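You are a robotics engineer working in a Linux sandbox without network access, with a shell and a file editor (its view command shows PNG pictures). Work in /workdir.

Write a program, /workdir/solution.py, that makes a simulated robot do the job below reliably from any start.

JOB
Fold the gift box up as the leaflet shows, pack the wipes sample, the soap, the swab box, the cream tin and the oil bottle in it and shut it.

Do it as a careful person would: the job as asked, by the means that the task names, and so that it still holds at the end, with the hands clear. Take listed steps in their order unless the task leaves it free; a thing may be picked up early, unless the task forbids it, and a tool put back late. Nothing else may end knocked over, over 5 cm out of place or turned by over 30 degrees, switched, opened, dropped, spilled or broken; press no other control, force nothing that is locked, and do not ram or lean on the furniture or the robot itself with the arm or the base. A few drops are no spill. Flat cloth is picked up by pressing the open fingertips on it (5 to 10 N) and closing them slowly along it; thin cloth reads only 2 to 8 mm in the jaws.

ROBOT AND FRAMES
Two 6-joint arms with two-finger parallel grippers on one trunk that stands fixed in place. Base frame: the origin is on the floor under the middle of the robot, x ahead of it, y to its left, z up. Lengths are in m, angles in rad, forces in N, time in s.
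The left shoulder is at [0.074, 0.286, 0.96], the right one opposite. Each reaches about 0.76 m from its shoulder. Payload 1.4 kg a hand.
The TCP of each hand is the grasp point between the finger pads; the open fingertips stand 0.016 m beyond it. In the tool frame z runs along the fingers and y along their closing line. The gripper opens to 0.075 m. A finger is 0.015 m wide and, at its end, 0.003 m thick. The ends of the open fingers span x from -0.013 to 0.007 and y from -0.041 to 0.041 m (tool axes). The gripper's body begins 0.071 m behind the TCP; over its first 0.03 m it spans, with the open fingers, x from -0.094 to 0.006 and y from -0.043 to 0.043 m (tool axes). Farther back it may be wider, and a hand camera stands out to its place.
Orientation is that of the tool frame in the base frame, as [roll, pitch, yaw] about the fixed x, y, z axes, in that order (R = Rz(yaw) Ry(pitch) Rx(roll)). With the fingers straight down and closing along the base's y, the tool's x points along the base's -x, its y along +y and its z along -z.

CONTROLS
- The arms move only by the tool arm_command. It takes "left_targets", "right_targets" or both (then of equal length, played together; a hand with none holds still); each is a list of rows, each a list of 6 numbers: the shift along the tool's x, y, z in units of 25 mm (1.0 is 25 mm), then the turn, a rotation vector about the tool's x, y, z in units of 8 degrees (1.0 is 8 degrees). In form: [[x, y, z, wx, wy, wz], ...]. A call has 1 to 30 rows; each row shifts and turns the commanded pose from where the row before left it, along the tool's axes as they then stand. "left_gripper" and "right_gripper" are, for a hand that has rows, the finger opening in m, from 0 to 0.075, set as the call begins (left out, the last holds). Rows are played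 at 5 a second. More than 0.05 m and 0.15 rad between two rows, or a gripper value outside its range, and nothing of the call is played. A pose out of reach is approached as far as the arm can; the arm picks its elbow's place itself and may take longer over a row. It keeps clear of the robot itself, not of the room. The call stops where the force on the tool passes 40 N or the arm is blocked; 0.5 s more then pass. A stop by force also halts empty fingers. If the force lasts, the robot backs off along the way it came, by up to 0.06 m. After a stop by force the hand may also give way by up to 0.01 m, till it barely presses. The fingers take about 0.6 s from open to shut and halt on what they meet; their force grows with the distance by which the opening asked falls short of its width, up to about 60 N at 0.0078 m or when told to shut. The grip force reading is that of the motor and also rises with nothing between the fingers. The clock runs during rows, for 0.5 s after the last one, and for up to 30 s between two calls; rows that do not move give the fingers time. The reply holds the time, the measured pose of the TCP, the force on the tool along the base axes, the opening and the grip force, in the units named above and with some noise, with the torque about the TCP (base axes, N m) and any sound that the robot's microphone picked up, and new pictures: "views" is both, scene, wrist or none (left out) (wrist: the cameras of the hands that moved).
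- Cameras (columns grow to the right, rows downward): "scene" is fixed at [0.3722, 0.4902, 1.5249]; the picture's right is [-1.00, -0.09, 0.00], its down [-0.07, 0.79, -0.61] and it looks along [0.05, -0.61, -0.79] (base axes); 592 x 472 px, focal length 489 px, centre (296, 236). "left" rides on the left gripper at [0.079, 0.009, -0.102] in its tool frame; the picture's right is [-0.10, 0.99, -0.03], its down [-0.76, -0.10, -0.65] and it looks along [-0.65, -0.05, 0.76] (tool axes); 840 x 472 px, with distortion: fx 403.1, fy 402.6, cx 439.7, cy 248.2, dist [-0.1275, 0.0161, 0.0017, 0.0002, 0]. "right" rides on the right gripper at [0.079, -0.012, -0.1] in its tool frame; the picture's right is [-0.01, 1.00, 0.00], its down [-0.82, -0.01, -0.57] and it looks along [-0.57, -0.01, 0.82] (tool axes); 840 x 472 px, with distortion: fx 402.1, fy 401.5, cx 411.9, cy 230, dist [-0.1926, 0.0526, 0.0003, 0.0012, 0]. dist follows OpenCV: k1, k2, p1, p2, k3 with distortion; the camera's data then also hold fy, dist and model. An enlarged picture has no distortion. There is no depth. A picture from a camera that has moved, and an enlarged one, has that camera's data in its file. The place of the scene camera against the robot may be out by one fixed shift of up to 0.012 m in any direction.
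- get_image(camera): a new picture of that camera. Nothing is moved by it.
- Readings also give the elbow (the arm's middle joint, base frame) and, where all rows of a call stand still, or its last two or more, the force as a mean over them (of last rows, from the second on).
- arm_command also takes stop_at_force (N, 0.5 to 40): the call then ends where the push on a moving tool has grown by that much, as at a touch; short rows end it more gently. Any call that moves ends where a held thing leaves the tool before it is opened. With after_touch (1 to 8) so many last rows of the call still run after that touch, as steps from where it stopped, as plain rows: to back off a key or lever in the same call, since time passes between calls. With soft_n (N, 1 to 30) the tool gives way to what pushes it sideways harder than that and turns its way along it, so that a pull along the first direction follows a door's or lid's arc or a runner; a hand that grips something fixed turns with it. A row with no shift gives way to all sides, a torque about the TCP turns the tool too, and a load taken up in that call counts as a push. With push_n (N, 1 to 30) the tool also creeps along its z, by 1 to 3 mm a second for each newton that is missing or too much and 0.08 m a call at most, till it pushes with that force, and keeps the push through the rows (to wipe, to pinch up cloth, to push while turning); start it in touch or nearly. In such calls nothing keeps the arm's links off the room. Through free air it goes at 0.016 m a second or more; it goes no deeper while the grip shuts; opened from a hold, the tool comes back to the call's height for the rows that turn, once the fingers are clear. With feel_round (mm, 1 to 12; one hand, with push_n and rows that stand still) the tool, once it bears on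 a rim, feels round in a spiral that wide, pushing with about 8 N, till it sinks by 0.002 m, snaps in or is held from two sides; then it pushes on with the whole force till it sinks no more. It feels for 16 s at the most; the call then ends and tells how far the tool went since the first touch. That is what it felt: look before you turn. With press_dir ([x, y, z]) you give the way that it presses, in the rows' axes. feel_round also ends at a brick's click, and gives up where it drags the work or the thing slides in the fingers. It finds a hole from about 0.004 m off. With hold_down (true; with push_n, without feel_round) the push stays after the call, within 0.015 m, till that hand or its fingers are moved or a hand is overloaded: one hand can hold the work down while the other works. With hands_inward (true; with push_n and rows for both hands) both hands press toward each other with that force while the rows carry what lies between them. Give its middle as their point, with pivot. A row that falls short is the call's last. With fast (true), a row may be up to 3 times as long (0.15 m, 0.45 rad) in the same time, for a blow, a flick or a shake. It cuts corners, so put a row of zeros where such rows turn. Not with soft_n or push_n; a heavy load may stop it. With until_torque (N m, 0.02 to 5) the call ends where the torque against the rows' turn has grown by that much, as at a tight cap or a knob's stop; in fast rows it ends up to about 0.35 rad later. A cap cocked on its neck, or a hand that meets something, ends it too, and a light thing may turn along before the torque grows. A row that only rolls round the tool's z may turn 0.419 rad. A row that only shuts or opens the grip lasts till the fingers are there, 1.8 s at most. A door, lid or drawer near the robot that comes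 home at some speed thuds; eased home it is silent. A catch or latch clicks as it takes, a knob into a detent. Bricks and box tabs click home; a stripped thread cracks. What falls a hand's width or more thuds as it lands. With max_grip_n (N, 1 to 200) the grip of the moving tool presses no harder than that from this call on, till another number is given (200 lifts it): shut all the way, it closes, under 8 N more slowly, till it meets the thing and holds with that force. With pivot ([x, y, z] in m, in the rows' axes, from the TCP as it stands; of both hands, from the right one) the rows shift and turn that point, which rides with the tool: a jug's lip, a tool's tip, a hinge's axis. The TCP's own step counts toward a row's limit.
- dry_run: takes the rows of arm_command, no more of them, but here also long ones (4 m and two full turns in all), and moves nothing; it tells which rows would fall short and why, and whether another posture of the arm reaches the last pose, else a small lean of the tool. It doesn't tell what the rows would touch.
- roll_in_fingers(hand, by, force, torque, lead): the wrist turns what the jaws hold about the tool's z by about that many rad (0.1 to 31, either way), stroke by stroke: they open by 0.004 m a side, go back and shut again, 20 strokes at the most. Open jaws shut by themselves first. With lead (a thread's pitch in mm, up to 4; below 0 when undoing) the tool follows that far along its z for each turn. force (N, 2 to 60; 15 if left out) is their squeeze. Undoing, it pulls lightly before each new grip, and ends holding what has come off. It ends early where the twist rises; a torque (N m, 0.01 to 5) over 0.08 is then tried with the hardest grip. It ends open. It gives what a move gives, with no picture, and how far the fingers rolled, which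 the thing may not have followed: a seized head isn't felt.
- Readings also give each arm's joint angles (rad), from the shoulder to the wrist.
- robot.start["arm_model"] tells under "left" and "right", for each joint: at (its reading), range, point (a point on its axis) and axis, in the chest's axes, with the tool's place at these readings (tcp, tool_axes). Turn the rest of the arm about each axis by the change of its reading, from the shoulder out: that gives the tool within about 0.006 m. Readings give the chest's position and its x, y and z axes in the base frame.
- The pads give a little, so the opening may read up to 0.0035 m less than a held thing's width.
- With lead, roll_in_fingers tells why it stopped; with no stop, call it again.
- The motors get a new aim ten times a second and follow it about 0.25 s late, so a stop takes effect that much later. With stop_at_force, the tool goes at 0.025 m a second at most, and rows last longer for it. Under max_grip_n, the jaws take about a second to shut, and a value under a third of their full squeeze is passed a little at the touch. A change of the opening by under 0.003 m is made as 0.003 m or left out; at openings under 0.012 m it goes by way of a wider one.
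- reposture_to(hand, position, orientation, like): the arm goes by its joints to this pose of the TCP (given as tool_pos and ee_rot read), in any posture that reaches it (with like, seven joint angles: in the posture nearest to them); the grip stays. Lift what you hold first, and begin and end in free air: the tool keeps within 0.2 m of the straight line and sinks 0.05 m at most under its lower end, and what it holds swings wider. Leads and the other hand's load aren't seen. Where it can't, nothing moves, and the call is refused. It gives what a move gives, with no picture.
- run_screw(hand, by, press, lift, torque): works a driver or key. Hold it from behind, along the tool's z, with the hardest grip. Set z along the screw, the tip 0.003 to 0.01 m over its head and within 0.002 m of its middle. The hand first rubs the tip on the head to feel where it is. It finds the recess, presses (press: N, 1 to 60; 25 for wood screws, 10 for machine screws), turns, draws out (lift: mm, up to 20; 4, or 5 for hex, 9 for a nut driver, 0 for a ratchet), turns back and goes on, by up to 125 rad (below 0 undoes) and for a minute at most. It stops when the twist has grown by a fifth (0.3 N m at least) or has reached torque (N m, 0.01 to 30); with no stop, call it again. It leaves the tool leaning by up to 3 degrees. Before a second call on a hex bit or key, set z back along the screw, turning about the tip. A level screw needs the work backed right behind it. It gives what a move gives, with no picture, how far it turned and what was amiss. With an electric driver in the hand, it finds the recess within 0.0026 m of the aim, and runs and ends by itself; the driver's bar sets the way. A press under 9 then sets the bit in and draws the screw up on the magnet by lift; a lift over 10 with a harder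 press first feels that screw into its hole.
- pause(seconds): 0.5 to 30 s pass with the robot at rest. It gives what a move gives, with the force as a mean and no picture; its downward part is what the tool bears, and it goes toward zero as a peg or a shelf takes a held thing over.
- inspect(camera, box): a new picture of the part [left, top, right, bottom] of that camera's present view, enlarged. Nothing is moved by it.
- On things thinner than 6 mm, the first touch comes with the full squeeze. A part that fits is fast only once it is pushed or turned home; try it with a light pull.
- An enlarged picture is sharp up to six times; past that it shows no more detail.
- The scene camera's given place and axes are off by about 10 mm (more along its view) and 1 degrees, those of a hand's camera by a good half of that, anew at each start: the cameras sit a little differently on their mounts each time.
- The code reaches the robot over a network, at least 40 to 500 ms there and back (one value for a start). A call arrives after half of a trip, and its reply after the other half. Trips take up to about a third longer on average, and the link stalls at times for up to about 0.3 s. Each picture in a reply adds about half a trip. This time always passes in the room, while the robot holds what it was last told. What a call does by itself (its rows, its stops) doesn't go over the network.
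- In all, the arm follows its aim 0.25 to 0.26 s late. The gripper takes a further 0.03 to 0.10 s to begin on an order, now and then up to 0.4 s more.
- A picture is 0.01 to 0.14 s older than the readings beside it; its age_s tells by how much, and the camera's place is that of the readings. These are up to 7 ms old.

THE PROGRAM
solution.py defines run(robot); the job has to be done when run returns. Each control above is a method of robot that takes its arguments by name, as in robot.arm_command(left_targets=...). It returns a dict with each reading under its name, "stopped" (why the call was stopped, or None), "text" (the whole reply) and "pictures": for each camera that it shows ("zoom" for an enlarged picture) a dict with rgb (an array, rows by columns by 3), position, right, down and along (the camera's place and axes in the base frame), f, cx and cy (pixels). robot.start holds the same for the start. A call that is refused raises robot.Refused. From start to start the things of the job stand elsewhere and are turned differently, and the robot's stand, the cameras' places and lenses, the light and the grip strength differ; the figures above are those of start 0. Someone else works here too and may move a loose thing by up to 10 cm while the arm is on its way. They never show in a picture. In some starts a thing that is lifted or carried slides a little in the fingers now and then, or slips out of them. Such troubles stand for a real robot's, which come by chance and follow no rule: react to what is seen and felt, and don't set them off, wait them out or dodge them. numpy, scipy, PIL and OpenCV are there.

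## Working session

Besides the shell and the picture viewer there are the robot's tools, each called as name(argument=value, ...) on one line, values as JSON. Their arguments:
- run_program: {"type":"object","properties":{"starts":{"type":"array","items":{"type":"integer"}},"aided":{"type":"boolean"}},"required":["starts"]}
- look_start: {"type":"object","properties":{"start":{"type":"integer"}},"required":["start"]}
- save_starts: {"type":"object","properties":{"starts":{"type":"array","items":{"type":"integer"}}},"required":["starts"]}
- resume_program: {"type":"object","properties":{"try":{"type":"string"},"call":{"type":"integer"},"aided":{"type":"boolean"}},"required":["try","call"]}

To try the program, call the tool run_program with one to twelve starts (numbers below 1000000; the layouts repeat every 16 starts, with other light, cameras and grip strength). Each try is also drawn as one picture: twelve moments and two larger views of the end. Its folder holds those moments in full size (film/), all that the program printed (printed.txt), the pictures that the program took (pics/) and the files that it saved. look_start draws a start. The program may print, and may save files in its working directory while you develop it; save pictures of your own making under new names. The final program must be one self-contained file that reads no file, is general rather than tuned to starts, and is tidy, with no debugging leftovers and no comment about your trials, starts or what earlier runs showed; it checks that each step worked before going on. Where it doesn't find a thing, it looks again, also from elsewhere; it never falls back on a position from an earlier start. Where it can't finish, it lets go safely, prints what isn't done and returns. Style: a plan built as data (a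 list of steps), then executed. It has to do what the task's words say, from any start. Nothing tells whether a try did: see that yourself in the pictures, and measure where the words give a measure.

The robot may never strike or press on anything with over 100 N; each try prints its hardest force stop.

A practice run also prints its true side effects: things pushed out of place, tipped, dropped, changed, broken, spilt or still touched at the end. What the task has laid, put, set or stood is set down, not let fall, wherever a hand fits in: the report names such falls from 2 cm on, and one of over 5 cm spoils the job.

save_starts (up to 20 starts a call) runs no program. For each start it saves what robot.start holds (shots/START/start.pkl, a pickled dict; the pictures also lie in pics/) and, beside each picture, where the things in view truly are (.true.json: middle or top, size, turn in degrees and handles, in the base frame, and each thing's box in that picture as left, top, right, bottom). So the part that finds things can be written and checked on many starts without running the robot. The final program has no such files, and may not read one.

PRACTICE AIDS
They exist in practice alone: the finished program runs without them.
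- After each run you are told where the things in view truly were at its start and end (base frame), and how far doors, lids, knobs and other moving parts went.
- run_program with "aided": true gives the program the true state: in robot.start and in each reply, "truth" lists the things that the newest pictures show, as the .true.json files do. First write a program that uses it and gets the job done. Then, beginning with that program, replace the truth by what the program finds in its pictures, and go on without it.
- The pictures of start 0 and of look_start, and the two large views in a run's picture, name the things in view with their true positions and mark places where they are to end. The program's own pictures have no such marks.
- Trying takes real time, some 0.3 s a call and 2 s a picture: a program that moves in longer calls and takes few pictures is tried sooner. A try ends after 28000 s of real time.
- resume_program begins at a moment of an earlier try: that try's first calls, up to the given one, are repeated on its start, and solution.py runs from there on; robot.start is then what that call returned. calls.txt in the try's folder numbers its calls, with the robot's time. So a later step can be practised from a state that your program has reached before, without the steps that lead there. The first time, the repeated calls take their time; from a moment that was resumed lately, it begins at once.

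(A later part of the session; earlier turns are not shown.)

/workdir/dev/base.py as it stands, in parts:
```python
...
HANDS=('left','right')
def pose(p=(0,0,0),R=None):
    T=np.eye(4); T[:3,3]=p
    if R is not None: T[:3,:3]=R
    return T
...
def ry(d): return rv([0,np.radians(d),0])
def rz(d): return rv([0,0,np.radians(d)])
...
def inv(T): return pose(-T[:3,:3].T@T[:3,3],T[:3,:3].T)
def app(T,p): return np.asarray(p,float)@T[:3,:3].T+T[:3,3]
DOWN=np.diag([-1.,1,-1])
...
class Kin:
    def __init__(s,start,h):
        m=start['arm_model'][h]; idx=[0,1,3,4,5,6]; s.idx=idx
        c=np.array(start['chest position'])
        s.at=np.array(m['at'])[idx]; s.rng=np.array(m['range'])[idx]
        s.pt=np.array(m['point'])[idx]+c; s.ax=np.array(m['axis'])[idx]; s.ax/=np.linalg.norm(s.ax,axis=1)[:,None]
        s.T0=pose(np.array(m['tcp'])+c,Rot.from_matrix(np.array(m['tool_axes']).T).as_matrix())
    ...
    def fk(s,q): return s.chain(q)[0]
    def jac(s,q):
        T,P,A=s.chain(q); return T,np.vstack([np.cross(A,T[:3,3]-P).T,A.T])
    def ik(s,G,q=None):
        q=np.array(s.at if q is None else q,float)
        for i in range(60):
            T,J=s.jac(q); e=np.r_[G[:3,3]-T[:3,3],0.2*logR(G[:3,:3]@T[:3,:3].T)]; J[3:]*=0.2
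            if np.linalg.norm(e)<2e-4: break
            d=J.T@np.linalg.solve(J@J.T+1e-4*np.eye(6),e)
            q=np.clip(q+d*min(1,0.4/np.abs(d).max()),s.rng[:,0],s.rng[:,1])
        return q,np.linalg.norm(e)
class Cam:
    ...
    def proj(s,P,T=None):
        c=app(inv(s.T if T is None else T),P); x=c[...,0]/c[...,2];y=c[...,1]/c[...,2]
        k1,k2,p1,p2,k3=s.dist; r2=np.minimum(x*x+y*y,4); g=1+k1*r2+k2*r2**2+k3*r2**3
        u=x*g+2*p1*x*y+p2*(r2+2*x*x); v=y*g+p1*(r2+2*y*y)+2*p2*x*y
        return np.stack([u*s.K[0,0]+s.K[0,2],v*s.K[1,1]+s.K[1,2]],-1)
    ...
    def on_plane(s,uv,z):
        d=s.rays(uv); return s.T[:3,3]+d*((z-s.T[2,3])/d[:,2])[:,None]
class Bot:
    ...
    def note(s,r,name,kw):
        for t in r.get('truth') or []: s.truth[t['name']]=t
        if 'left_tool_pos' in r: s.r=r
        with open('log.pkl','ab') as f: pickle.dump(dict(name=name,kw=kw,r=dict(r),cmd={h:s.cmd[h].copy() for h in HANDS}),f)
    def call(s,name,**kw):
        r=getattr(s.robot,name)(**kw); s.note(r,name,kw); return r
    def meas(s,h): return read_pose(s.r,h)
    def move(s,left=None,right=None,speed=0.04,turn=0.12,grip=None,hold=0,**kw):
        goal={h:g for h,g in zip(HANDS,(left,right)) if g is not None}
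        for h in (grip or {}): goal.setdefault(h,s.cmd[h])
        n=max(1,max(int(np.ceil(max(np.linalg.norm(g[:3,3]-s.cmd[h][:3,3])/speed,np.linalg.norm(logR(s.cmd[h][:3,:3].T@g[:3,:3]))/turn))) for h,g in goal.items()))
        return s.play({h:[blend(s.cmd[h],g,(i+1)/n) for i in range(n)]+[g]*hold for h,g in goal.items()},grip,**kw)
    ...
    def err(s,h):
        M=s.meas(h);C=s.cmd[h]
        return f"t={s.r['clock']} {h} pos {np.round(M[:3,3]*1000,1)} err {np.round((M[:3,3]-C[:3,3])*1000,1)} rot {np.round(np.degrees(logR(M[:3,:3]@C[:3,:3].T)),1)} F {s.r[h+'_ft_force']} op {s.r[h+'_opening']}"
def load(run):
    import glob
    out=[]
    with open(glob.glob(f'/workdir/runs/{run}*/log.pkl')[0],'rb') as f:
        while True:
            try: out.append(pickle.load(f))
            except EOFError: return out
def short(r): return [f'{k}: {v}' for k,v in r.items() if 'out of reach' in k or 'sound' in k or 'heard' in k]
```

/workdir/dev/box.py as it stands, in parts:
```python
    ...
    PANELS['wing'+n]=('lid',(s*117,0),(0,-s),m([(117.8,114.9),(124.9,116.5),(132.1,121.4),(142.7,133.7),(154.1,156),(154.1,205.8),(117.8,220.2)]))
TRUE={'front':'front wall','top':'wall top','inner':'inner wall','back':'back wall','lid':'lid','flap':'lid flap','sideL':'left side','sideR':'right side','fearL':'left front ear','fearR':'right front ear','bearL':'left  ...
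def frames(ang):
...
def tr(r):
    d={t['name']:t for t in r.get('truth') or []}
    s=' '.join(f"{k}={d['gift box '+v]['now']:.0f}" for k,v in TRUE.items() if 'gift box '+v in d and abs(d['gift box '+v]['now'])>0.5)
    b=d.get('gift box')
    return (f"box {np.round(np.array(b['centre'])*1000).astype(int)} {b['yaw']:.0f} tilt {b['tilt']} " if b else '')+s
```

```bash
cd /workdir/runs; cd $(ls -d * | tail -1); cat out.txt; python3 -c "
import cv2,glob,numpy as np
ims=[(255*(cv2.imread(x)[:,220:660]/255.)**.6).astype(np.uint8) for x in sorted(glob.glob('pics/*zoom*.png'))]
cv2.imwrite('/tmp/a.png',np.hstack(ims[:1]+ims[-3:-1]))"
```

```text
pad15 x=-163.6 | z2.1 a2.4 H7.2 V1.6 | z4.5 a5.6 H6.3 V1.2 | z6.6 a8.6 H6.1 V1.6 | z9.1 a11.2 H5.9 V2.0 | z15.6 a0.0 H-0.1 V0.9
pad6 x=-163.9 | z5.4 a7.4 H6.9 V2.2 | z6.7 a9.1 H7.0 V1.6 | z7.8 a0.0 H4.7 V2.2
pad35 x=-161.4 | z2.1 a0.0 H8.6 V-1.8 | z2.1 a0.0 H8.2 V0.1 | z3.9 a2.1 H7.6 V0.3 | z5.9 a4.8 H6.6 V1.4 | z7.8 a7.2 H6.4 V1.5 | z20.3 a0.2 H0.2 V0.3
out0 x=-163.0 | z3.5 a5.0 H6.9 V0.8 | z5.4 a7.5 H6.0 V1.2 | z8.1 a11.0 H7.0 V1.9 | z9.8 a13.2 H5.9 V2.0 | z17.7 a0.2 H1.2 V0.9
out8 x=-162.0 | z2.6 a3.2 H6.2 V0.3 | z4.7 a6.2 H6.5 V0.8 | z7.1 a8.5 H5.7 V1.1 | z14.6 a1.7 H0.1 V1.1
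edge x=-163.4 | z0.1 a4.5 H7.0 V0.5 | z3.1 a7.7 H7.2 V0.9 | z4.4 a9.7 H6.1 V1.6 | z13.1 a1.5 H0.3 V0.6
```

View /tmp/a.png

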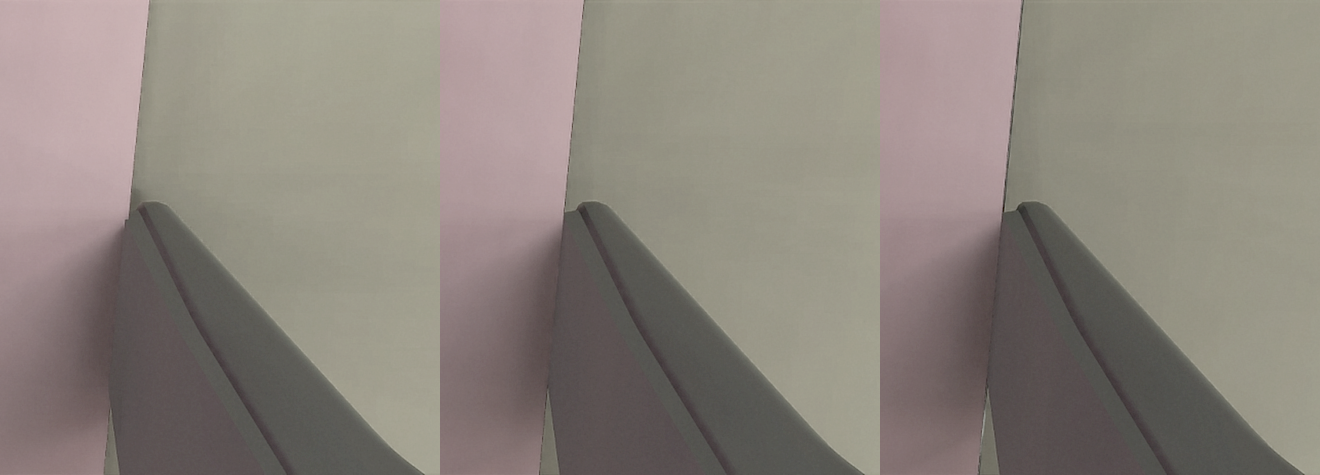

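```bash
cd /workdir && cat > solution.py <<'E'
import sys; sys.path.insert(0,'/workdir/dev')
from box import *
def run(robot):
    b=Bot(robot)
    out=open('out.txt','w')
    def P(*a): print(*a,file=out,flush=True)
    B=pose([0.414,0.071,0.736],rz(-87.2))
    D=rz(90)@DOWN
    off=(0,0,0.016)
    def tip(p,R): return B@pose(np.array(p)/1000,R)@pose(-np.array(off))
    def go(p,R,**k):
        r=b.move(left=tip(p,R),speed=0.012,hold=2,**k)
        m=app(inv(B)@b.meas('left'),off)*1000; F=-B[:3,:3].T@r['left_mean force']
        P(p,np.round(m).astype(int),np.round(F,1),tr(r).replace('tilt 0',''),*short(r)); return m
    b.move(left=tip([-185,0,80],D),right=tip([70,0,150],ry(10)@D),grip={'right':0.05,'left':0})
    b.move(right=tip([70,0,20],D),hold=1)
    b.move(right=tip([70,0,-65],D),speed=0.01)
    b.move(right=tip([50,0,-65],D),speed=0.01,hold=2); P(b.err('right'))
    go([-185,0,20],D,views='wrist')
    ang=lambda n='left side': b.truth['gift box '+n]['now']
    for x in (-105,-85):
        for p in ([-185,0,20],[-178,0,-4],[x,0,-4],[x,0,7]): go(p,D)
        for z in range(10,34,4):
            m=go([x,0,z],D)
            if m[0]>-140 or ang()>45: break
        if ang()>25: break
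    go([-190,0,m[2]],D)
    if ang()>8:
        R=ry(-25)@D
        for p in ([-185,0,-2],[-150,0,0],[-135,0,12],[-165,0,10],[-120,0,20],[-160,0,15],[-105,0,25],[-155,0,20],[-90,0,27],[-155,0,20],[-75,0,22],[-150,0,25],[-65,0,10],[-150,0,25]): go(p,R)
        b.call('pause',seconds=10); P(tr(b.r))
    else:
        R=rz(-90)@D
        go([-140,-135,40],R,views='wrist')
        for p in ([-140,-130,-4],[-140,-85,-4],[-140,-85,7],[-140,-85,13],[-140,-83,19],[-140,-78,25],[-140,-72,30],[-140,-135,35]): go(p,R)
E
```

```text
(no output)
```

run_program(starts=[0], aided=true)

```text
start 0: the program ran to its end; ended at 77 s after 38 calls; force stops 0; side effects: gift is still touched; picture: runs/008_start0/film.png
truly, at the start (base frame, m): gift box middle [0.414, 0.071, 0.737], turned -87.0 degrees; wipes sample middle [0.337, -0.27, 0.747], turned 70.0 degrees; gift box inside top [0.416, 0.071, 0.739], turned -87.0 degrees; soap middle [0.511, -0.357, 0.746], turned 128.0 degrees; swab box middle [0.572, -0.136, 0.745], turned 70.0 degrees; cream tin middle [0.36, -0.189, 0.745], turned 3.0 degrees; oil bottle middle [0.437, -0.3, 0.745], turned 75.0 degrees; gift box inner wall middle [0.276, 0.064, 0.737], turned to 0.0 degrees (shut 90.0, open 0.0); gift box wall top middle [0.301, 0.065, 0.737], turned to 0.0 degrees (shut 90.0, open 0.0); gift box front wall middle [0.327, 0.067, 0.737], turned to -0.1 degrees (shut 90.0, open 0.0); gift box right front ear middle [0.332, -0.077, 0.737], turned to -0.0 degrees (shut 90.0, open 0.0); gift box left front ear middle [0.318, 0.21, 0.737], turned to -0.0 degrees (shut 90.0, open 0.0); gift box right side middle [0.421, -0.073, 0.737], turned to -0.0 degrees (shut 90.0, open 0.0); gift box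 left side middle [0.407, 0.215, 0.737], turned to -0.0 degrees (shut 90.0, open 0.0); gift box back wall middle [0.501, 0.075, 0.737], turned to -0.0 degrees (shut 90.0, open 0.0); gift box right back ear middle [0.507, -0.069, 0.737], turned to 0.0 degrees (shut 90.0, open 0.0)
truly, at the end (base frame, m): gift box middle [0.419, 0.05, 0.737], turned -85.0 degrees; wipes sample middle [0.337, -0.27, 0.747], turned 70.0 degrees; gift box inside top [0.42, 0.05, 0.739], turned -85.0 degrees; soap middle [0.511, -0.357, 0.746], turned 128.0 degrees; swab box middle [0.572, -0.136, 0.745], turned 70.0 degrees; cream tin middle [0.36, -0.189, 0.745], turned 3.0 degrees; gift box left side middle [0.407, 0.191, 0.746], turned to 23.8 degrees (shut 90.0, open 0.0); gift box right side middle [0.43, -0.094, 0.737], turned to 0.0 degrees (shut 90.0, open 0.0); gift box left back ear middle [0.493, 0.198, 0.746], turned to 0.0 degrees (shut 90.0, open 0.0); gift box left front ear middle [0.318, 0.184, 0.746], turned to -0.0 degrees (shut 90.0, open 0.0); gift box back wall middle [0.505, 0.057, 0.737], turned to 0.0 degrees (shut 90.0, open 0.0); gift box front wall middle [0.332, 0.043, 0.737], turned to 0.1 degrees (shut 90.0, open 0.0); gift box right back ear middle [0.516, -0.087, 0.737], turned to 0.1 degrees (shut 90.0, open 0.0); gift box wall top middle [0.306, 0.041, 0.737], turned to 0.0 degrees (shut 90.0, open 0.0); gift box right front ear middle [0.341, -0.101, 0.737], turned to 0.1 degrees (shut 90.0, open 0.0); gift box inner wall middle [0.281, 0.038, 0.737], turned to 0.0 degrees (shut 90.0, open 0.0)
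truly, parts that move: gift box inner wall turns from 90 (shut) to 0 (open) degrees: 0 at the start, 0 to 0 on the way, 0 at the end; gift box wall top turns from 90 (shut) to 0 (open) degrees: 0 at the start, 0 to 0 on the way, 0 at the end; gift box front wall turns from 90 (shut) to 0 (open) degrees: -0.1 at the start, -0.1 to 0.1 on the way, 0.1 at the end; gift box right front ear turns from 90 (shut) to 0 (open) degrees: -0 at the start, -0 to 0.1 on the way, 0.1 at the end; gift box left front ear turns from 90 (shut) to 0 (open) degrees: -0 at the start, -0 to -0 on the way, -0 at the end; gift box right side turns from 90 (shut) to 0 (open) degrees: -0 at the start, -0 to -0 on the way, 0 at the end; gift box left side turns from 90 (shut) to 0 (open) degrees: -0 at the start, -0 to 49 on the way, 23.8 at the end; gift box back wall turns from 90 (shut) to 0 (open) degrees: -0 at the start, -0 to -0 on the way, 0 at the end
```

```bash
cd /workdir/runs; cd $(ls -d * | tail -1); cat out.txt
```

```text
t=9.0 right pos [419.    5.8 754.7] err [  2.6 -15.3  67.7] rot [-0.9  2.4  0.5] F [-0.3, -5.5, 22.4] op 0.0494
[-185, 0, 20] [-184    1   23] [ 0.2 -0.5 -0.5] box [414  71 737] -87  
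[-185, 0, 20] [-184    1   23] [-0.2 -0.  -0.4] box [414  71 737] -87  
[-178, 0, -4] [-179    1   -1] [ 1.1  0.1 -2.8] box [414  71 737] -87  
[-105, 0, -4] [-166    0    0] [12.5  0.2 -0.4] box [414  71 737] -87  
[-105, 0, 7] [-166    0    3] [10.9 -1.5  0.7] box [414  71 737] -87  sideL=3
[-105, 0, 10] [-166    0    6] [11.  -1.4  0.5] box [414  71 737] -87  sideL=7
[-105, 0, 14] [-165    0    9] [10.7 -2.   1.1] box [414  71 737] -87  sideL=11
[-105, 0, 18] [-164    0   12] [ 9.8 -1.3  1.2] box [414  71 737] -87  sideL=15
[-105, 0, 22] [-112   -8   17] [0.8 0.1 0.2] box [414  71 737] -87  sideL=3
[-185, 0, 20] [-188   -1   18] [-0.1 -0.8  0.4] box [414  71 737] -87  sideL=3
[-178, 0, -4] [-182    2   -1] [ 1.3 -0.8 -6.8] box [414  71 737] -87  sideL=3
[-85, 0, -4] [-166    1    1] [16.  -0.5 -1.5] box [414  71 737] -87  sideL=4
[-85, 0, 7] [-166    1    6] [14.  -2.1 -0.8] box [414  71 737] -87  sideL=10
[-85, 0, 10] [-164    1   10] [14.5 -1.8 -0.8] box [414  71 737] -87  sideL=16
[-85, 0, 14] [-163    1   13] [13.6 -1.3 -1. ] box [414  70 737] -87  sideL=20
[-85, 0, 18] [-161    1   19] [12.4 -1.4 -1.9] box [414  70 737] -87  sideL=27
[-85, 0, 22] [-157    1   25] [11.7 -2.2 -3.2] box [414  70 737] -87  sideL=38
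[-85, 0, 26] [-151    0   32] [10.5 -2.  -4.9] box [414  70 737] -87  sideL=49
[-190, 0, np.float64(31.89866816758543)] [-193   -1   30] [-0.3 -0.8  0.6] box [414  70 737] -87  sideL=24
[-185, 0, -2] [-186    1    2] [-0.1  0.6 -0.7] box [414  71 737] -87  sideL=24
[-150, 0, 0] [-159    4    2] [ 3.8 -0.1 -2.9] box [414  71 737] -87  sideL=24
[-135, 0, 12] [-155    4    8] [ 5.7 -1.1 -1.1] box [414  71 737] -87  sideL=34
[-165, 0, 10] [-168    2   11] [-0.5  1.  -0.5] box [414  71 737] -87  sideL=24
[-120, 0, 20] [-159   -1   13] [ 9.   0.9 -3.2] box [414  71 737] -87  sideL=27
[-160, 0, 15] [-163    1   16] [ 0.1 -0.   0.1] box [414  71 737] -87  sideL=27
[-105, 0, 25] [-158   -1   17] [13.1  0.4 -5. ] box [414  71 737] -87  sideL=29
[-155, 0, 20] [-161    0   20] [ 0.6  0.1 -0.1] box [414  71 737] -87  sideL=33
[-90, 0, 27] [-159   -1   15] [15.8  0.7 -6. ] box [414  71 737] -87  sideL=26
[-155, 0, 20] [-160    0   21] [ 0.5 -0.1  0.3] box [414  71 737] -87  sideL=32
[-75, 0, 22] [-160   -2   11] [18.7  1.8 -5.5] box [414  70 737] -87  sideL=19
[-150, 0, 25] [-158    0   23] [1.1 0.1 1. ] box [414  70 737] -87  sideL=35
[-65, 0, 10] [-143   -4    1] [16.7  1.8 -4.2] box [418  51 737] -85  sideL=7
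[-150, 0, 25] [-151   -1   21] [ 0.1 -0.3  0.5] box [419  50 737] -85  sideL=24
box [419  50 737] -85 tilt 0 sideL=24
```

```bash
cd /workdir/dev
python3 - <<'E'
from box import *
D=[];Tq=[]
for run in ('007','008'):
    L=load(run)
    for h in HANDS:
        K=Kin(L[0]['r'],h)
        for e in L[1:]:
            r=e['r']
            if h+'_mean force' not in r or h+'_targets' not in e['kw']: continue
            q=np.array(r[h+'_joint angles'])[K.idx]; qc,err=K.ik(e['cmd'][h],q)
            T,J=K.jac(q); w=-np.r_[r[h+'_mean force'],r[h+'_torque']]
            D.append(qc-q);Tq.append(J.T@w)
D=np.array(D);Tq=np.array(Tq)
for j in range(6):
    k=np.polyfit(D[:,j],Tq[:,j],1); print(j,k,np.std(Tq[:,j]-np.polyval(k,D[:,j])),np.ptp(D[:,j]))
E
```

```text
0 [66.2251  0.0403] 0.2744370656880164 0.08944610447233144
1 [63.1185  0.3219] 0.542225104885218 0.13236255223594884
2 [58.9102  0.0395] 0.30877842104411385 0.06112025726383541
3 [12.6506  0.057 ] 0.15500421669640885 0.20200610555923126
4 [10.3782  0.0305] 0.13144788467114904 0.3034934996566325
5 [8.6706 0.0043] 0.05282155400555555 0.09391626019649629
```

save_starts(starts=[16,17,20,25,29,32,41,57])

```text
shots/16: start.pkl, pics/000_scene.true.json, pics/000_right.true.json, pics/000_left.true.json
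shots/17: start.pkl, pics/000_scene.true.json, pics/000_right.true.json, pics/000_left.true.json
shots/20: start.pkl, pics/000_scene.true.json, pics/000_right.true.json, pics/000_left.true.json
shots/25: start.pkl, pics/000_scene.true.json, pics/000_right.true.json, pics/000_left.true.json
shots/29: start.pkl, pics/000_scene.true.json, pics/000_right.true.json, pics/000_left.true.json
shots/32: start.pkl, pics/000_scene.true.json, pics/000_right.true.json, pics/000_left.true.json
shots/41: start.pkl, pics/000_scene.true.json, pics/000_right.true.json, pics/000_left.true.json
shots/57: start.pkl, pics/000_scene.true.json, pics/000_right.true.json, pics/000_left.true.json
```

```bash
cd /workdir/dev; python3 - <<'E'
from fit import *
import json
def things(s):
    seen={}
    for c in ['scene','left','right']:
        for x in json.load(open(f'../shots/{s}/pics/000_{c}.true.json'))['things']: seen[x['name']]=x
    return seen
for s in (0,16,32,9,25,41,57,4,20):
    t=things(s); d=pickle.load(open(f'../shots/{s}/start.pkl','rb'))
    print(s,[(n[:4],*t[n]['centre'][:2],t[n]['yaw']) for n in ('gift box','soap','cream tin') if n in t],t['gift box']['centre'][2],d['pictures']['scene']['position'])
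ims=[]
xs=np.arange(0.95,-0.1,-0.003); ys=np.arange(0.8,-0.5,-0.003)
for s in range(16):
    t=things(s); d=pickle.load(open(f'../shots/{s}/start.pkl','rb')); z=t['gift box']['centre'][2]
    Y,X=np.meshgrid(ys,xs); G=np.stack([X,Y,X*0+z],-1); out=np.zeros(X.shape+(3,),np.uint8)
    for n in ('scene','left','right'):
        c=Cam(d['pictures'][n]); uv=c.proj(G).astype(np.float32); cz=app(inv(c.T),G)
        im=cv2.remap(c.rgb[:,:,::-1],uv[...,0],uv[...,1],cv2.INTER_LINEAR)
        m=(out.max(2)<70)&(cz[...,2]>0)&(np.hypot(cz[...,0],cz[...,1])<1.7*cz[...,2])
        out[m]=im[m]
    px=lambda p:(int((0.8-p[1])/0.003),int((0.95-p[0])/0.003))
    for y in (0.3,-0.3): cv2.circle(out,px((0.06,y)),4,(0,0,255),-1); cv2.circle(out,px((0.06,y)),int(.53/.003),(0,0,255),1)
    cv2.putText(out,str(s),(5,25),0,.8,(0,255,255),2); ims.append(out)
cv2.imwrite('/tmp/a.png',np.vstack([np.hstack(ims[i:i+4]) for i in range(0,16,4)]))
E
```

```text
0 [('gift', 0.414, 0.071, -87.0), ('soap', 0.511, -0.357, 128.0), ('crea', 0.36, -0.189, 3.0)] 0.737 [0.3722 0.4902 1.5249]
16 [('gift', 0.414, 0.071, -87.0), ('soap', 0.511, -0.357, 128.0), ('crea', 0.36, -0.189, 3.0)] 0.74 [0.4225 0.6285 1.3415]
32 [('gift', 0.414, 0.071, -87.0), ('soap', 0.511, -0.357, 128.0), ('crea', 0.36, -0.189, 3.0)] 0.745 [0.2348 0.6414 1.3471]
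9 [('gift', 0.232, 0.374, 117.0), ('soap', 0.296, -0.032, -51.0), ('crea', 0.188, 0.14, -153.0)] 0.739 [ 0.4813 -0.4471  1.3308]
25 [('gift', 0.368, 0.164, 117.0), ('soap', 0.432, -0.242, -51.0), ('crea', 0.324, -0.07, -153.0)] 0.742 [ 0.6602 -0.5696  1.4359]
41 [('gift', 0.232, 0.374, 117.0), ('soap', 0.296, -0.032, -51.0), ('crea', 0.188, 0.14, -153.0)] 0.737 [ 0.4528 -0.4611  1.318 ]
57 [('gift', 0.232, 0.374, 117.0), ('soap', 0.296, -0.032, -51.0), ('crea', 0.188, 0.14, -153.0)] 0.738 [0.0998 0.1305 1.719 ]
4 [('gift', 0.336, 0.264, 76.0), ('soap', 0.461, 0.046, -104.0), ('crea', 0.505, -0.052, -154.0)] 0.732 [ 0.1748 -0.2218  1.8377]
20 [('gift', 0.336, 0.264, 76.0), ('soap', 0.461, 0.046, -104.0), ('crea', 0.505, -0.052, -154.0)] 0.746 [-0.2203  0.9402  1.6885]
```

View /tmp/a.png

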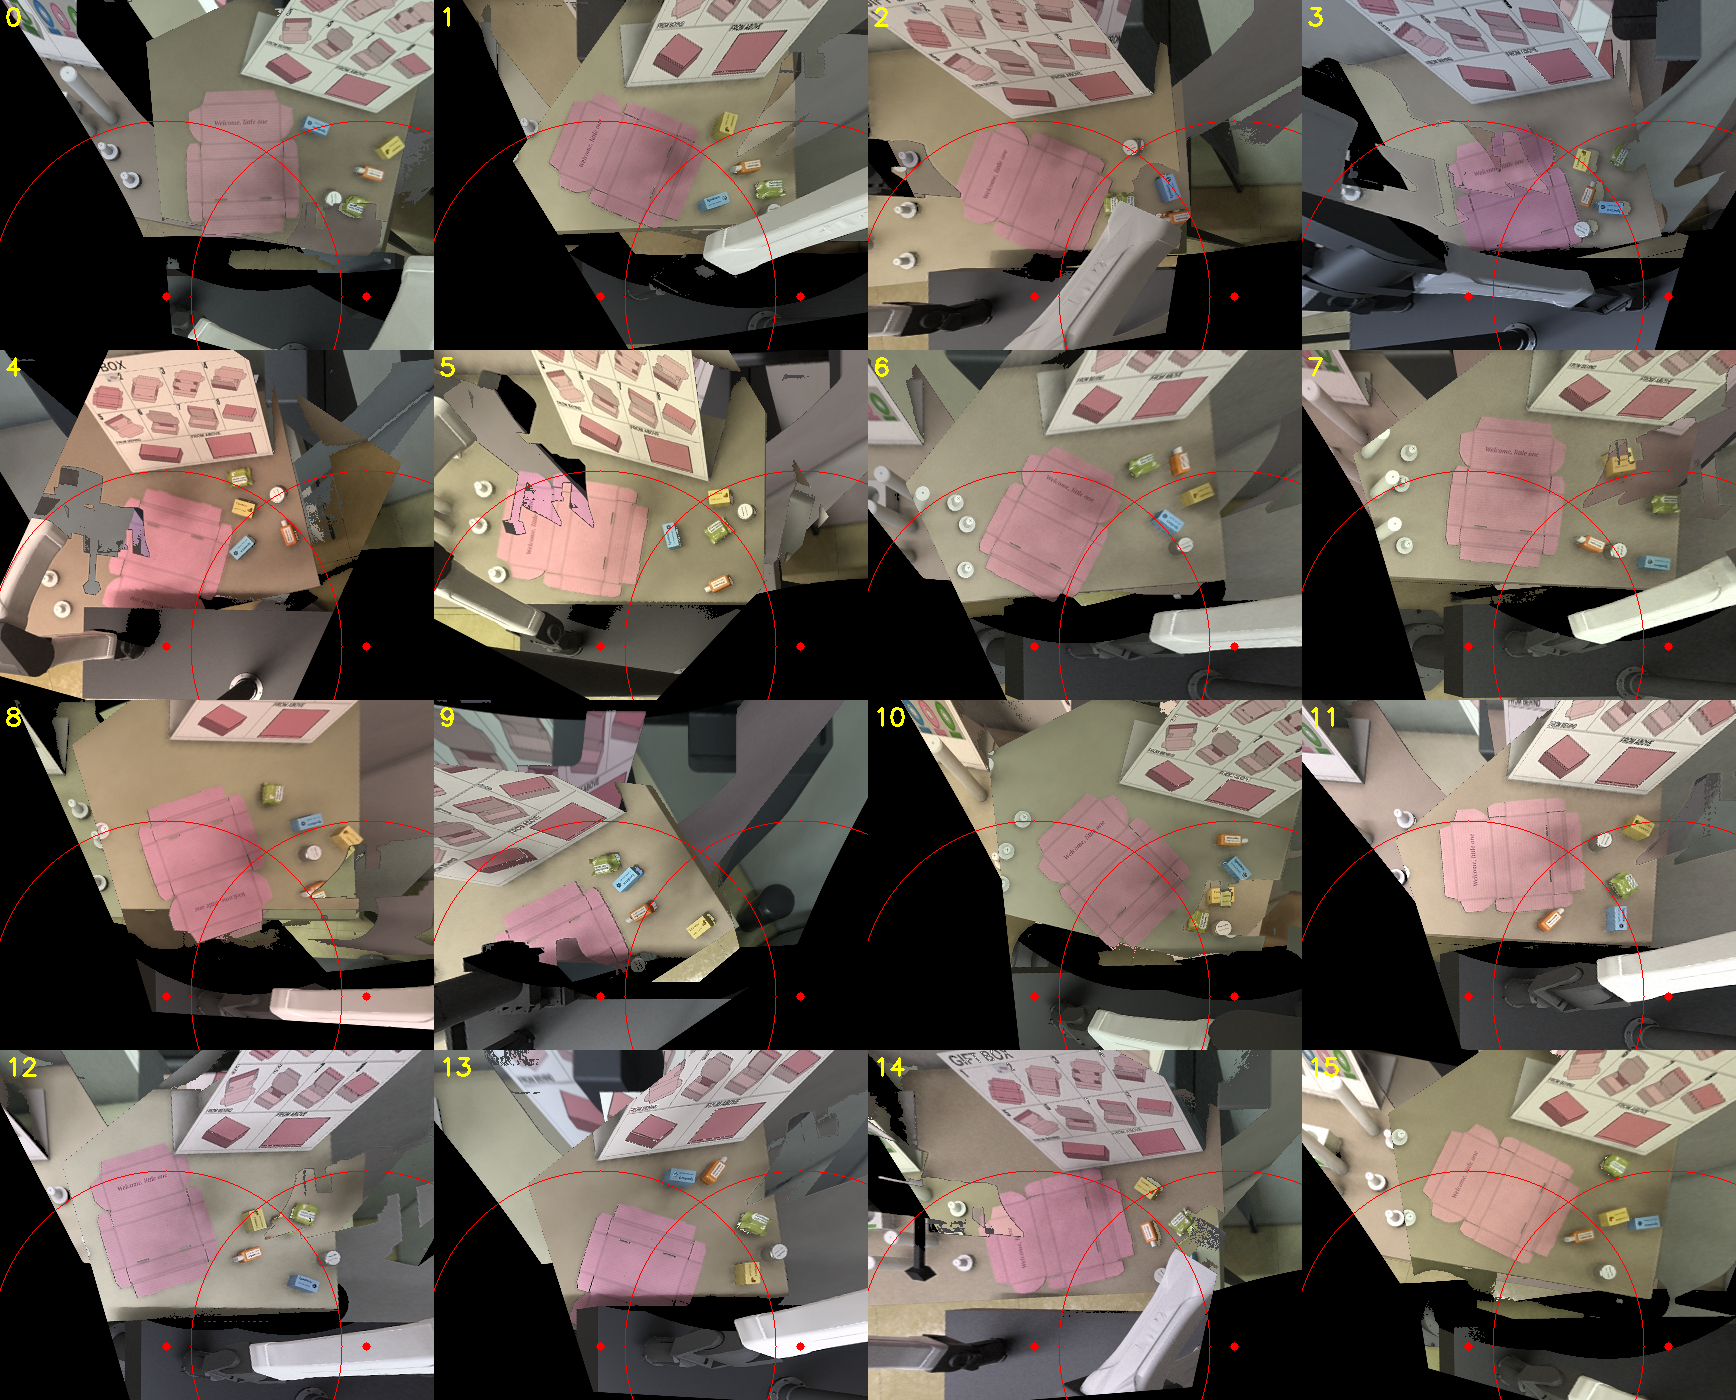

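```bash
cd /workdir
cat > dev/work.py <<'E'
from box import *
KQ=np.array([70,70,65,12,10.5,10.])
D=rz(90)@DOWN      # box frame, camera toward box front, tool y toward box left
TIP=np.array([0,0,0.016])
def cs(a): return np.cos(np.radians(a)),np.sin(np.radians(a))
class Work(Bot):
    def __init__(s,robot,resume=None):
        start=robot.start; cmd=None
        if resume:
            L=load(resume[0]); 
            while 'arm_model' not in L[0]['r'] or L[0]['kw'].get('resume'):
                a,n=L[0]['kw']['resume']; L=load(a)[:n+1]+L[1:]
            start=L[0]['r']; cmd=L[resume[1]]['cmd']
        s.resume=resume
        Bot.__init__(s,robot,cmd)
        if resume:
            s.r=[e['r'] for e in L[:resume[1]+1] if 'left_tool_pos' in e['r']][-1]
            for e in L[:resume[1]+1]:
                for t in e['r'].get('truth') or []: s.truth[t['name']]=t
        s.kin={h:Kin(start,h) for h in HANDS}; s.scene=Cam(start['pictures']['scene'])
        s.out=open('out.txt','w'); s.n=resume[1] if resume else 0; s.locate()
    def note(s,r,name,kw):
        if name=='start': kw=dict(resume=s.resume)
        else: s.n+=1
        Bot.note(s,r,name,kw)
    def P(s,*a): print(*a,file=s.out,flush=True)
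    def locate(s):
        b=s.truth['gift box']; s.B=pose([*b['centre'][:2],b['centre'][2]-0.0013],rz(b['yaw']))
    def q(s,h): return np.array(s.r[h+'_joint angles'])[s.kin[h].idx]
    def aim(s,h,p,R,F=(0,0,0),M=(0,0,0),off=TIP):
        T=s.B@pose(np.array(p)/1000,R)@pose(-np.array(off)); K=s.kin[h]
        q,e=K.ik(T,s.q(h))
        if e>2e-3: q,e=K.ik(T)
        if e>2e-3: raise RuntimeError(f'unreachable {h} {p} {e} {q}')
        _,J=K.jac(q); F=s.B[:3,:3]@F; M=s.B[:3,:3]@M+np.cross(T[:3,:3]@off,F)
        qc=q+J.T@np.r_[F,M]/KQ
        if (qc<K.rng[:,0]).any() or (qc>K.rng[:,1]).any(): raise RuntimeError(f'limit {h} {p} {qc}')
        return K.fk(qc)
    def go(s,h,p,R,F=(0,0,0),M=(0,0,0),off=TIP,g=None,say=False,**kw):
        r=s.move(**{h:s.aim(h,p,R,F,M,off)},grip=None if g is None else {h:g},**kw)
        if short(r): s.P(short(r))
        if any('out of reach' in k for k in r): raise RuntimeError(short(r))
        if say: s.say(h,np.round(p).astype(int),off)
        return r
    def at(s,h,off=TIP): return app(inv(s.B)@s.meas(h),off)*1000
    def say(s,h,tag='',off=TIP):
        F=-s.B[:3,:3].T@s.r.get(h+'_mean force',s.r[h+'_ft_force'])
        extra=[l for l in s.r['text'].split('\n') if not l.startswith(('left_','right_','clock','chest','left joints','right joints'))]
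        s.P(s.n,tag,np.round(s.at(h,off)).astype(int),np.round(F,1),tr(s.r).replace('tilt 0 ',''),*extra)
    def ang(s,n): return s.truth['gift box '+TRUE[n]]['now']
    def zoom(s,p,w=90):
        u=s.scene.proj(app(s.B,np.array(p)/1000)); return s.call('inspect',camera='scene',box=[int(u[0]-w),int(u[1]-w*.8),int(u[0]+w),int(u[1]+w*.8)])
E
cat > solution.py <<'E'
import sys; sys.path.insert(0,'/workdir/dev')
from work import *
def run(robot):
    b=Work(robot)
    R=ry(-5)@D; RH=ry(15)@D
    b.move(left=b.aim('left',[-185,0,60],R),right=b.aim('right',[70,0,120],RH),grip={'right':0.0,'left':0})
    b.go('right',[70,0,15],RH); b.go('right',[70,0,3],RH,(0,0,-22),speed=.012); b.go('right',[70,0,3],RH,(-4,0,-22),say=1)
    b.go('left',[-182,0,15],R,views='wrist'); b.go('left',[-180,0,0],R,(0,0,-2),speed=.01); b.go('left',[-169,0,0],R,(4,0,-2),speed=.01); b.go('left',[-169,0,0],R,(12,0,-1),speed=.01,say=1)
    for a in range(5,46,5):
        c,s=cs(a); ft=min(4,a*.2)
        b.go('left',[-124-45*c,0,45*s],R,(12*c+ft*s,0,-12*s+ft*c),speed=.01,say=1)
    b.go('left',[-124-45*c,0,45*s],R,speed=.02)
    R=ry(-28)@D
    b.go('left',[-185,0,25],R,say=1)
    def arc(a,r=33,f=5):
        c,s=cs(a); return [-121.5-r*c-4*s,0,max(3,1.5+r*s-4*c)],R,(f*s,0,f*c)
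    b.go('left',[-180,0,3],R);
    rest=b.ang('sideL')
    for top in (70,90,105,120,135):
        for a in np.linspace(rest,top,5): b.go('left',*arc(a,f=min(5,(a-rest)/5+1)),speed=.01,say=a==top or top==70)
        if top==105: b.call('pause',seconds=20); b.say('left','held')
        b.go('left',*arc(top-50,f=0),speed=.01,say=1); rest=b.ang('sideL')
    b.call('pause',seconds=30); b.say('left','rest')
    b.go('left',[-150,0,70],R); R=ry(10)@D; b.go('left',[-85,0,70],R); b.go('left',[-90,0,30],R)
    for a,f in ((90,2),(70,4),(50,5),(30,5),(15,5),(100,0)):
        c,s=cs(a); b.go('left',[-121.5-33*c+4*s,0,1.5+33*s+4*c],R,(-f*s,0,-f*c),speed=.01,say=1,hold=2)
E
python3 - <<'E'
import sys; sys.path.insert(0,'/workdir/dev')
from base import *
c=Cam(pickle.load(open('/workdir/shots/7/start.pkl','rb'))['pictures']['scene'])
for z in (0.89,): print(c.on_plane([[358,314],[567,345],[445,290],[458,105]],z))
for z in (0.85,0.83,0.81): print(c.on_plane([[358,343],[562,374]],z))
E
```

```text
[[ 0.1951  0.335   0.89  ]
 [-0.1033  0.3114  0.89  ]
 [ 0.076   0.244   0.89  ]
 [ 0.1182 -0.4142  0.89  ]]
[[ 0.1883  0.3553  0.85  ]
 [-0.1056  0.3305  0.85  ]]
[[ 0.1911  0.3367  0.83  ]
 [-0.1108  0.3112  0.83  ]]
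[[ 0.194   0.3181  0.81  ]
 [-0.116   0.2919  0.81  ]]
```

run_program(starts=[0], aided=true)

```text
start 0: the program ran to its end; ended at 122 s after 61 calls; force stops 0; side effects: gift is still touched; picture: runs/010_start0/film.png
truly, at the start (base frame, m): gift box middle [0.414, 0.071, 0.737], turned -87.0 degrees; wipes sample middle [0.337, -0.27, 0.747], turned 70.0 degrees; gift box inside top [0.416, 0.071, 0.739], turned -87.0 degrees; soap middle [0.511, -0.357, 0.746], turned 128.0 degrees; swab box middle [0.572, -0.136, 0.745], turned 70.0 degrees; cream tin middle [0.36, -0.189, 0.745], turned 3.0 degrees; oil bottle middle [0.437, -0.3, 0.745], turned 75.0 degrees; gift box inner wall middle [0.276, 0.064, 0.737], turned to 0.0 degrees (shut 90.0, open 0.0); gift box wall top middle [0.301, 0.065, 0.737], turned to 0.0 degrees (shut 90.0, open 0.0); gift box front wall middle [0.327, 0.067, 0.737], turned to -0.1 degrees (shut 90.0, open 0.0); gift box right front ear middle [0.332, -0.077, 0.737], turned to -0.0 degrees (shut 90.0, open 0.0); gift box left front ear middle [0.318, 0.21, 0.737], turned to -0.0 degrees (shut 90.0, open 0.0); gift box right side middle [0.421, -0.073, 0.737], turned to -0.0 degrees (shut 90.0, open 0.0); gift box left side middle [0.407, 0.215, 0.737], turned to -0.0 degrees (shut 90.0, open 0.0); gift box back wall middle [0.501, 0.075, 0.737], turned to -0.0 degrees (shut 90.0, open 0.0); gift box right back ear middle [0.507, -0.069, 0.737], turned to 0.0 degrees (shut 90.0, open 0.0)
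truly, at the end (base frame, m): gift box middle [0.414, 0.072, 0.737], turned -87.0 degrees; wipes sample middle [0.337, -0.27, 0.747], turned 70.0 degrees; gift box inside top [0.415, 0.072, 0.739], turned -87.0 degrees; soap middle [0.511, -0.357, 0.746], turned 128.0 degrees; swab box middle [0.572, -0.136, 0.745], turned 70.0 degrees; cream tin middle [0.36, -0.189, 0.745], turned 3.0 degrees; gift box left side middle [0.407, 0.216, 0.737], turned to 0.0 degrees (shut 90.0, open 0.0); gift box right side middle [0.42, -0.073, 0.737], turned to 0.0 degrees (shut 90.0, open 0.0); gift box left back ear middle [0.493, 0.219, 0.737], turned to 0.0 degrees (shut 90.0, open 0.0); gift box left front ear middle [0.317, 0.211, 0.737], turned to 0.0 degrees (shut 90.0, open 0.0); gift box right back ear middle [0.506, -0.068, 0.737], turned to 0.0 degrees (shut 90.0, open 0.0); gift box right front ear middle [0.331, -0.077, 0.737], turned to -0.0 degrees (shut 90.0, open 0.0); gift box front wall middle [0.327, 0.067, 0.737], turned to 0.0 degrees (shut 90.0, open 0.0); gift box back wall middle [0.5, 0.076, 0.737], turned to 0.0 degrees (shut 90.0, open 0.0); gift box wall top middle [0.301, 0.066, 0.737], turned to 0.0 degrees (shut 90.0, open 0.0); gift box inner wall middle [0.276, 0.065, 0.737], turned to 0.0 degrees (shut 90.0, open 0.0)
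truly, parts that move: gift box inner wall turns from 90 (shut) to 0 (open) degrees: 0 at the start, 0 to 0 on the way, 0 at the end; gift box wall top turns from 90 (shut) to 0 (open) degrees: 0 at the start, 0 to 0 on the way, 0 at the end; gift box front wall turns from 90 (shut) to 0 (open) degrees: -0.1 at the start, -0.1 to 0 on the way, 0 at the end; gift box right front ear turns from 90 (shut) to 0 (open) degrees: -0 at the start, -0 to -0 on the way, -0 at the end; gift box left front ear turns from 90 (shut) to 0 (open) degrees: -0 at the start, -0 to -0 on the way, 0 at the end; gift box right side turns from 90 (shut) to 0 (open) degrees: -0 at the start, -0 to -0 on the way, 0 at the end; gift box left side turns from 90 (shut) to 0 (open) degrees: -0 at the start, -0 to 4.2 on the way, 0 at the end; gift box back wall turns from 90 (shut) to 0 (open) degrees: -0 at the start, -0 to -0 on the way, 0 at the end
```

```bash
cd /workdir/runs; cd $(ls -d * | tail -1); cat out.txt
```

```text
4 [70  0  3] [75 -6  3] [ -3.9   0.2 -24.1] box [414  71 737] -87 
8 [-169    0    0] [-164   -1    0] [11.4  0.8 -3.4] box [414  71 737] -87 
9 [-169    0    4] [-164   -1    2] [ 9.7 -1.   0.3] box [414  71 737] -87 sideL=2
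10 [-168    0    8] [-164   -1    4] [10.5 -0.6 -0.2] box [414  71 737] -87 sideL=4
11 [-167    0   12] [-114   -6   17] [-1.7 -1.5  0.5] box [414  71 737] -87 
12 [-166    0   15] [-105    1   24] [-0.3 -0.8  0.2] box [414  71 737] -87 
13 [-165    0   19] [-104    0   25] [-0.4 -0.1 -1. ] box [414  71 737] -87 
14 [-163    0   22] [-103   -1   26] [0.  0.9 0.2] box [414  71 737] -87 
15 [-161    0   26] [-103   -1   27] [ 0.9 -0.  -0.8] box [414  71 737] -87 
16 [-158    0   29] [-102   -1   28] [ 0.3 -0.5  0.3] box [414  71 737] -87 
17 [-156    0   32] [-103   -3   28] [1.4 0.4 0.2] box [414  71 737] -87 
19 [-185    0   25] [-185    1   26] [-0.2 -0.2  0.8] box [414  71 737] -87 
21 [-155    0    3] [-163    1    5] [ 2.2 -0.4 -0.8] box [414  71 737] -87 
22 [-154    0    8] [-145    2   19] [-0.6  2.5 -0.8] box [414  71 737] -87 
23 [-151    0   17] [-135    4   30] [ 0.7 -2.   1.1] box [414  71 737] -87 
24 [-145    0   25] [-126    1   37] [-0.4 -0.4  0.3] box [414  71 737] -87 
25 [-137    0   31] [-117   -2   40] [-0.2  0.2 -0.2] box [414  71 737] -87 
26 [-154    0    9] [-152   -1   12] [-0.2  0.2 -0.2] box [414  71 737] -87 
31 [-126    0   34] [-105   -4   41] [-0.1 -0.2  0.4] box [414  71 737] -87 
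32 [-149    0   20] [-148    1   23] [0.5 0.3 0.5] box [414  71 737] -87 
37 [-117    0   34] [-98  -3  39] [ 0.6  1.1 -1. ] box [414  71 737] -87 
38 held [-98  -2  39] [0. 0. 0.] box [414  71 737] -87 
39 [-144    0   26] [-141    2   27] [-0.2 -1.9  0.4] box [414  71 737] -87 
44 [-108    0   32] [-94  -1  35] [ 0.1  0.3 -0.9] box [414  71 737] -87 
45 [-137    0   31] [-135   -1   30] [-0.6 -1.8  0.8] box [414  71 737] -87 
50 [-101    0   28] [-92  -4  25] [ 0.8  1.6 -0.9] box [414  71 737] -87 
51 [-128    0   34] [-127   -3   30] [-0.6 -0.1 -0.3] box [414  71 737] -87 
52 rest [-127   -3   31] [-0.   0.1  0.3] box [414  71 737] -87 
56 [-118    0   34] [-127   -3   32] [-0.4 -0.6  0.8] box [414  71 737] -87 
57 [-129    0   34] [-149   -6   30] [ 0.  -0.6  0.4] box [414  71 737] -87 
58 [-140    0   29] [-159   -9   23] [0.4 0.8 0.2] box [414  71 737] -87 
59 [-148    0   21] [-160   -5   15] [-0.1 -0.2 -0.4] box [414  71 737] -87 
60 [-152    0   14] [-159   -5    5] [-0.1  0.4  0.1] box [414  71 737] -87 
61 [-112    0   33] [-114    1   33] [ 0.6  0.7 -0.1] box [414  72 737] -87 
```

```bash
cd /workdir; cat > solution.py <<'E'
import sys; sys.path.insert(0,'/workdir/dev')
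from work import *
def run(robot):
    b=Work(robot)
    RH=ry(-40)@D
    b.move(left=b.aim('left',[150,-50,60],RH),right=b.aim('right',[185,30,150],D),grip={'right':0.0,'left':0})
    b.go('left',[150,-45,10],RH); b.go('left',[150,-45,3],RH,(0,0,-4),speed=.01); b.go('left',[150,-45,3],RH,(0,0,-16),speed=.012); b.go('left',[150,-45,3],RH,(3,0,-16),say=1)
    T=[(f'out{l}/{p}',ry(l)@rx(p)@D,0,(0,.003,.016)) for l,p in ((-25,0),(-15,0),(-5,0),(5,0),(-10,12),(-10,-8))]
    T+=[(f'pad{l}/{p}',ry(l)@rx(p)@D,.03,(0,-.015,.016)) for l,p in ((10,0),(20,0),(30,0),(15,12),(15,-8))]
    T+=[(f'edge{l}',ry(l)@rz(-80)@D,0,(.006,0,.016)) for l in (-15,-5,3)]
    for name,R,g,off in T:
      try:
        k=dict(off=np.array(off),speed=.012); b.locate()
        b.go('right',[185,30,20],R,g=g,hold=2,off=k['off']); b.go('right',[178,30,0],R,(0,0,-2),**k); b.go('right',[165,30,0],R,(-3,0,-2),**k); b.go('right',[165,30,0],R,(-6,0,-1),hold=2,**k)
        p0=b.at('right',off); s=f'{name} {np.round(p0,1)}:'
        for v in np.arange(1,11,1):
            r=b.go('right',[165,30,0],R,(-6,0,v),hold=2,**k); p=b.at('right',off); F=-b.B[:3,:3].T@r['right_mean force']
            if p[0]<p0[0]-5: break
            s+=f' z{p[2]-p0[2]:.1f}H{-F[0]:.0f}V{F[2]:.1f}'
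        b.P(s)
        b.go('right',[165,30,25],R,**k)
      except RuntimeError as e: b.P(name,e)
E
```

```text
(no output)
```

run_program(starts=[0], aided=true)

```text
start 0: the program ran to its end; ended at 141 s after 109 calls; force stops 1, the hardest at 42 N; side effects: gift right side is still touched; picture: runs/011_start0/film.png
truly, at the start (base frame, m): gift box middle [0.414, 0.071, 0.737], turned -87.0 degrees; wipes sample middle [0.337, -0.27, 0.747], turned 70.0 degrees; gift box inside top [0.416, 0.071, 0.739], turned -87.0 degrees; soap middle [0.511, -0.357, 0.746], turned 128.0 degrees; swab box middle [0.572, -0.136, 0.745], turned 70.0 degrees; cream tin middle [0.36, -0.189, 0.745], turned 3.0 degrees; oil bottle middle [0.437, -0.3, 0.745], turned 75.0 degrees; gift box inner wall middle [0.276, 0.064, 0.737], turned to 0.0 degrees (shut 90.0, open 0.0); gift box wall top middle [0.301, 0.065, 0.737], turned to 0.0 degrees (shut 90.0, open 0.0); gift box front wall middle [0.327, 0.067, 0.737], turned to -0.1 degrees (shut 90.0, open 0.0); gift box right front ear middle [0.332, -0.077, 0.737], turned to -0.0 degrees (shut 90.0, open 0.0); gift box left front ear middle [0.318, 0.21, 0.737], turned to -0.0 degrees (shut 90.0, open 0.0); gift box right side middle [0.421, -0.073, 0.737], turned to -0.0 degrees (shut 90.0, open 0.0); gift box left side middle [0.407, 0.215, 0.737], turned to -0.0 degrees (shut 90.0, open 0.0); gift box back wall middle [0.501, 0.075, 0.737], turned to -0.0 degrees (shut 90.0, open 0.0); gift box right back ear middle [0.507, -0.069, 0.737], turned to 0.0 degrees (shut 90.0, open 0.0)
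truly, at the end (base frame, m): gift box middle [0.414, 0.07, 0.737], turned -87.0 degrees; wipes sample middle [0.337, -0.27, 0.747], turned 70.0 degrees; gift box inside top [0.416, 0.071, 0.739], turned -87.0 degrees; soap middle [0.511, -0.357, 0.746], turned 128.0 degrees; swab box middle [0.572, -0.136, 0.745], turned 70.0 degrees; cream tin middle [0.36, -0.189, 0.745], turned 3.0 degrees; oil bottle middle [0.437, -0.3, 0.745], turned 75.0 degrees; gift box right front ear middle [0.332, -0.078, 0.737], turned to 0.3 degrees (shut 90.0, open 0.0); gift box right side middle [0.421, -0.074, 0.737], turned to -0.0 degrees (shut 90.0, open 0.0); gift box right back ear middle [0.507, -0.069, 0.737], turned to -0.0 degrees (shut 90.0, open 0.0); gift box front wall middle [0.327, 0.066, 0.737], turned to 0.0 degrees (shut 90.0, open 0.0); gift box wall top middle [0.301, 0.065, 0.737], turned to 0.0 degrees (shut 90.0, open 0.0); gift box inner wall middle [0.276, 0.063, 0.737], turned to -0.0 degrees (shut 90.0, open 0.0); gift box right lid wing middle [0.592, -0.054, 0.737], turned to 0.0 degrees (shut 90.0, open 0.0); gift box back wall middle [0.501, 0.075, 0.737], turned to -0.0 degrees (shut 90.0, open 0.0); gift box lid middle [0.582, 0.079, 0.737], turned to 0.0 degrees (shut 90.0, open 0.0)
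truly, parts that move: gift box inner wall turns from 90 (shut) to 0 (open) degrees: 0 at the start, 0 to 0 on the way, -0 at the end; gift box wall top turns from 90 (shut) to 0 (open) degrees: 0 at the start, 0 to 0 on the way, 0 at the end; gift box front wall turns from 90 (shut) to 0 (open) degrees: -0.1 at the start, -0.1 to 0 on the way, 0 at the end; gift box right front ear turns from 90 (shut) to 0 (open) degrees: -0 at the start, -0 to 0.3 on the way, 0.3 at the end; gift box left front ear turns from 90 (shut) to 0 (open) degrees: -0 at the start, -0 to -0 on the way, -0 at the end; gift box right side turns from 90 (shut) to 0 (open) degrees: -0 at the start, -0.1 to -0 on the way, -0 at the end; gift box left side turns from 90 (shut) to 0 (open) degrees: -0 at the start, -0 to -0 on the way, -0 at the end; gift box back wall turns from 90 (shut) to 0 (open) degrees: -0 at the start, -0.1 to -0 on the way, -0 at the end
STOPPED stopped in row 3 (left hand): the force on the tool passed its limit at 42 N (the readings are from after the stop); the commanded pose is now the measured one
```

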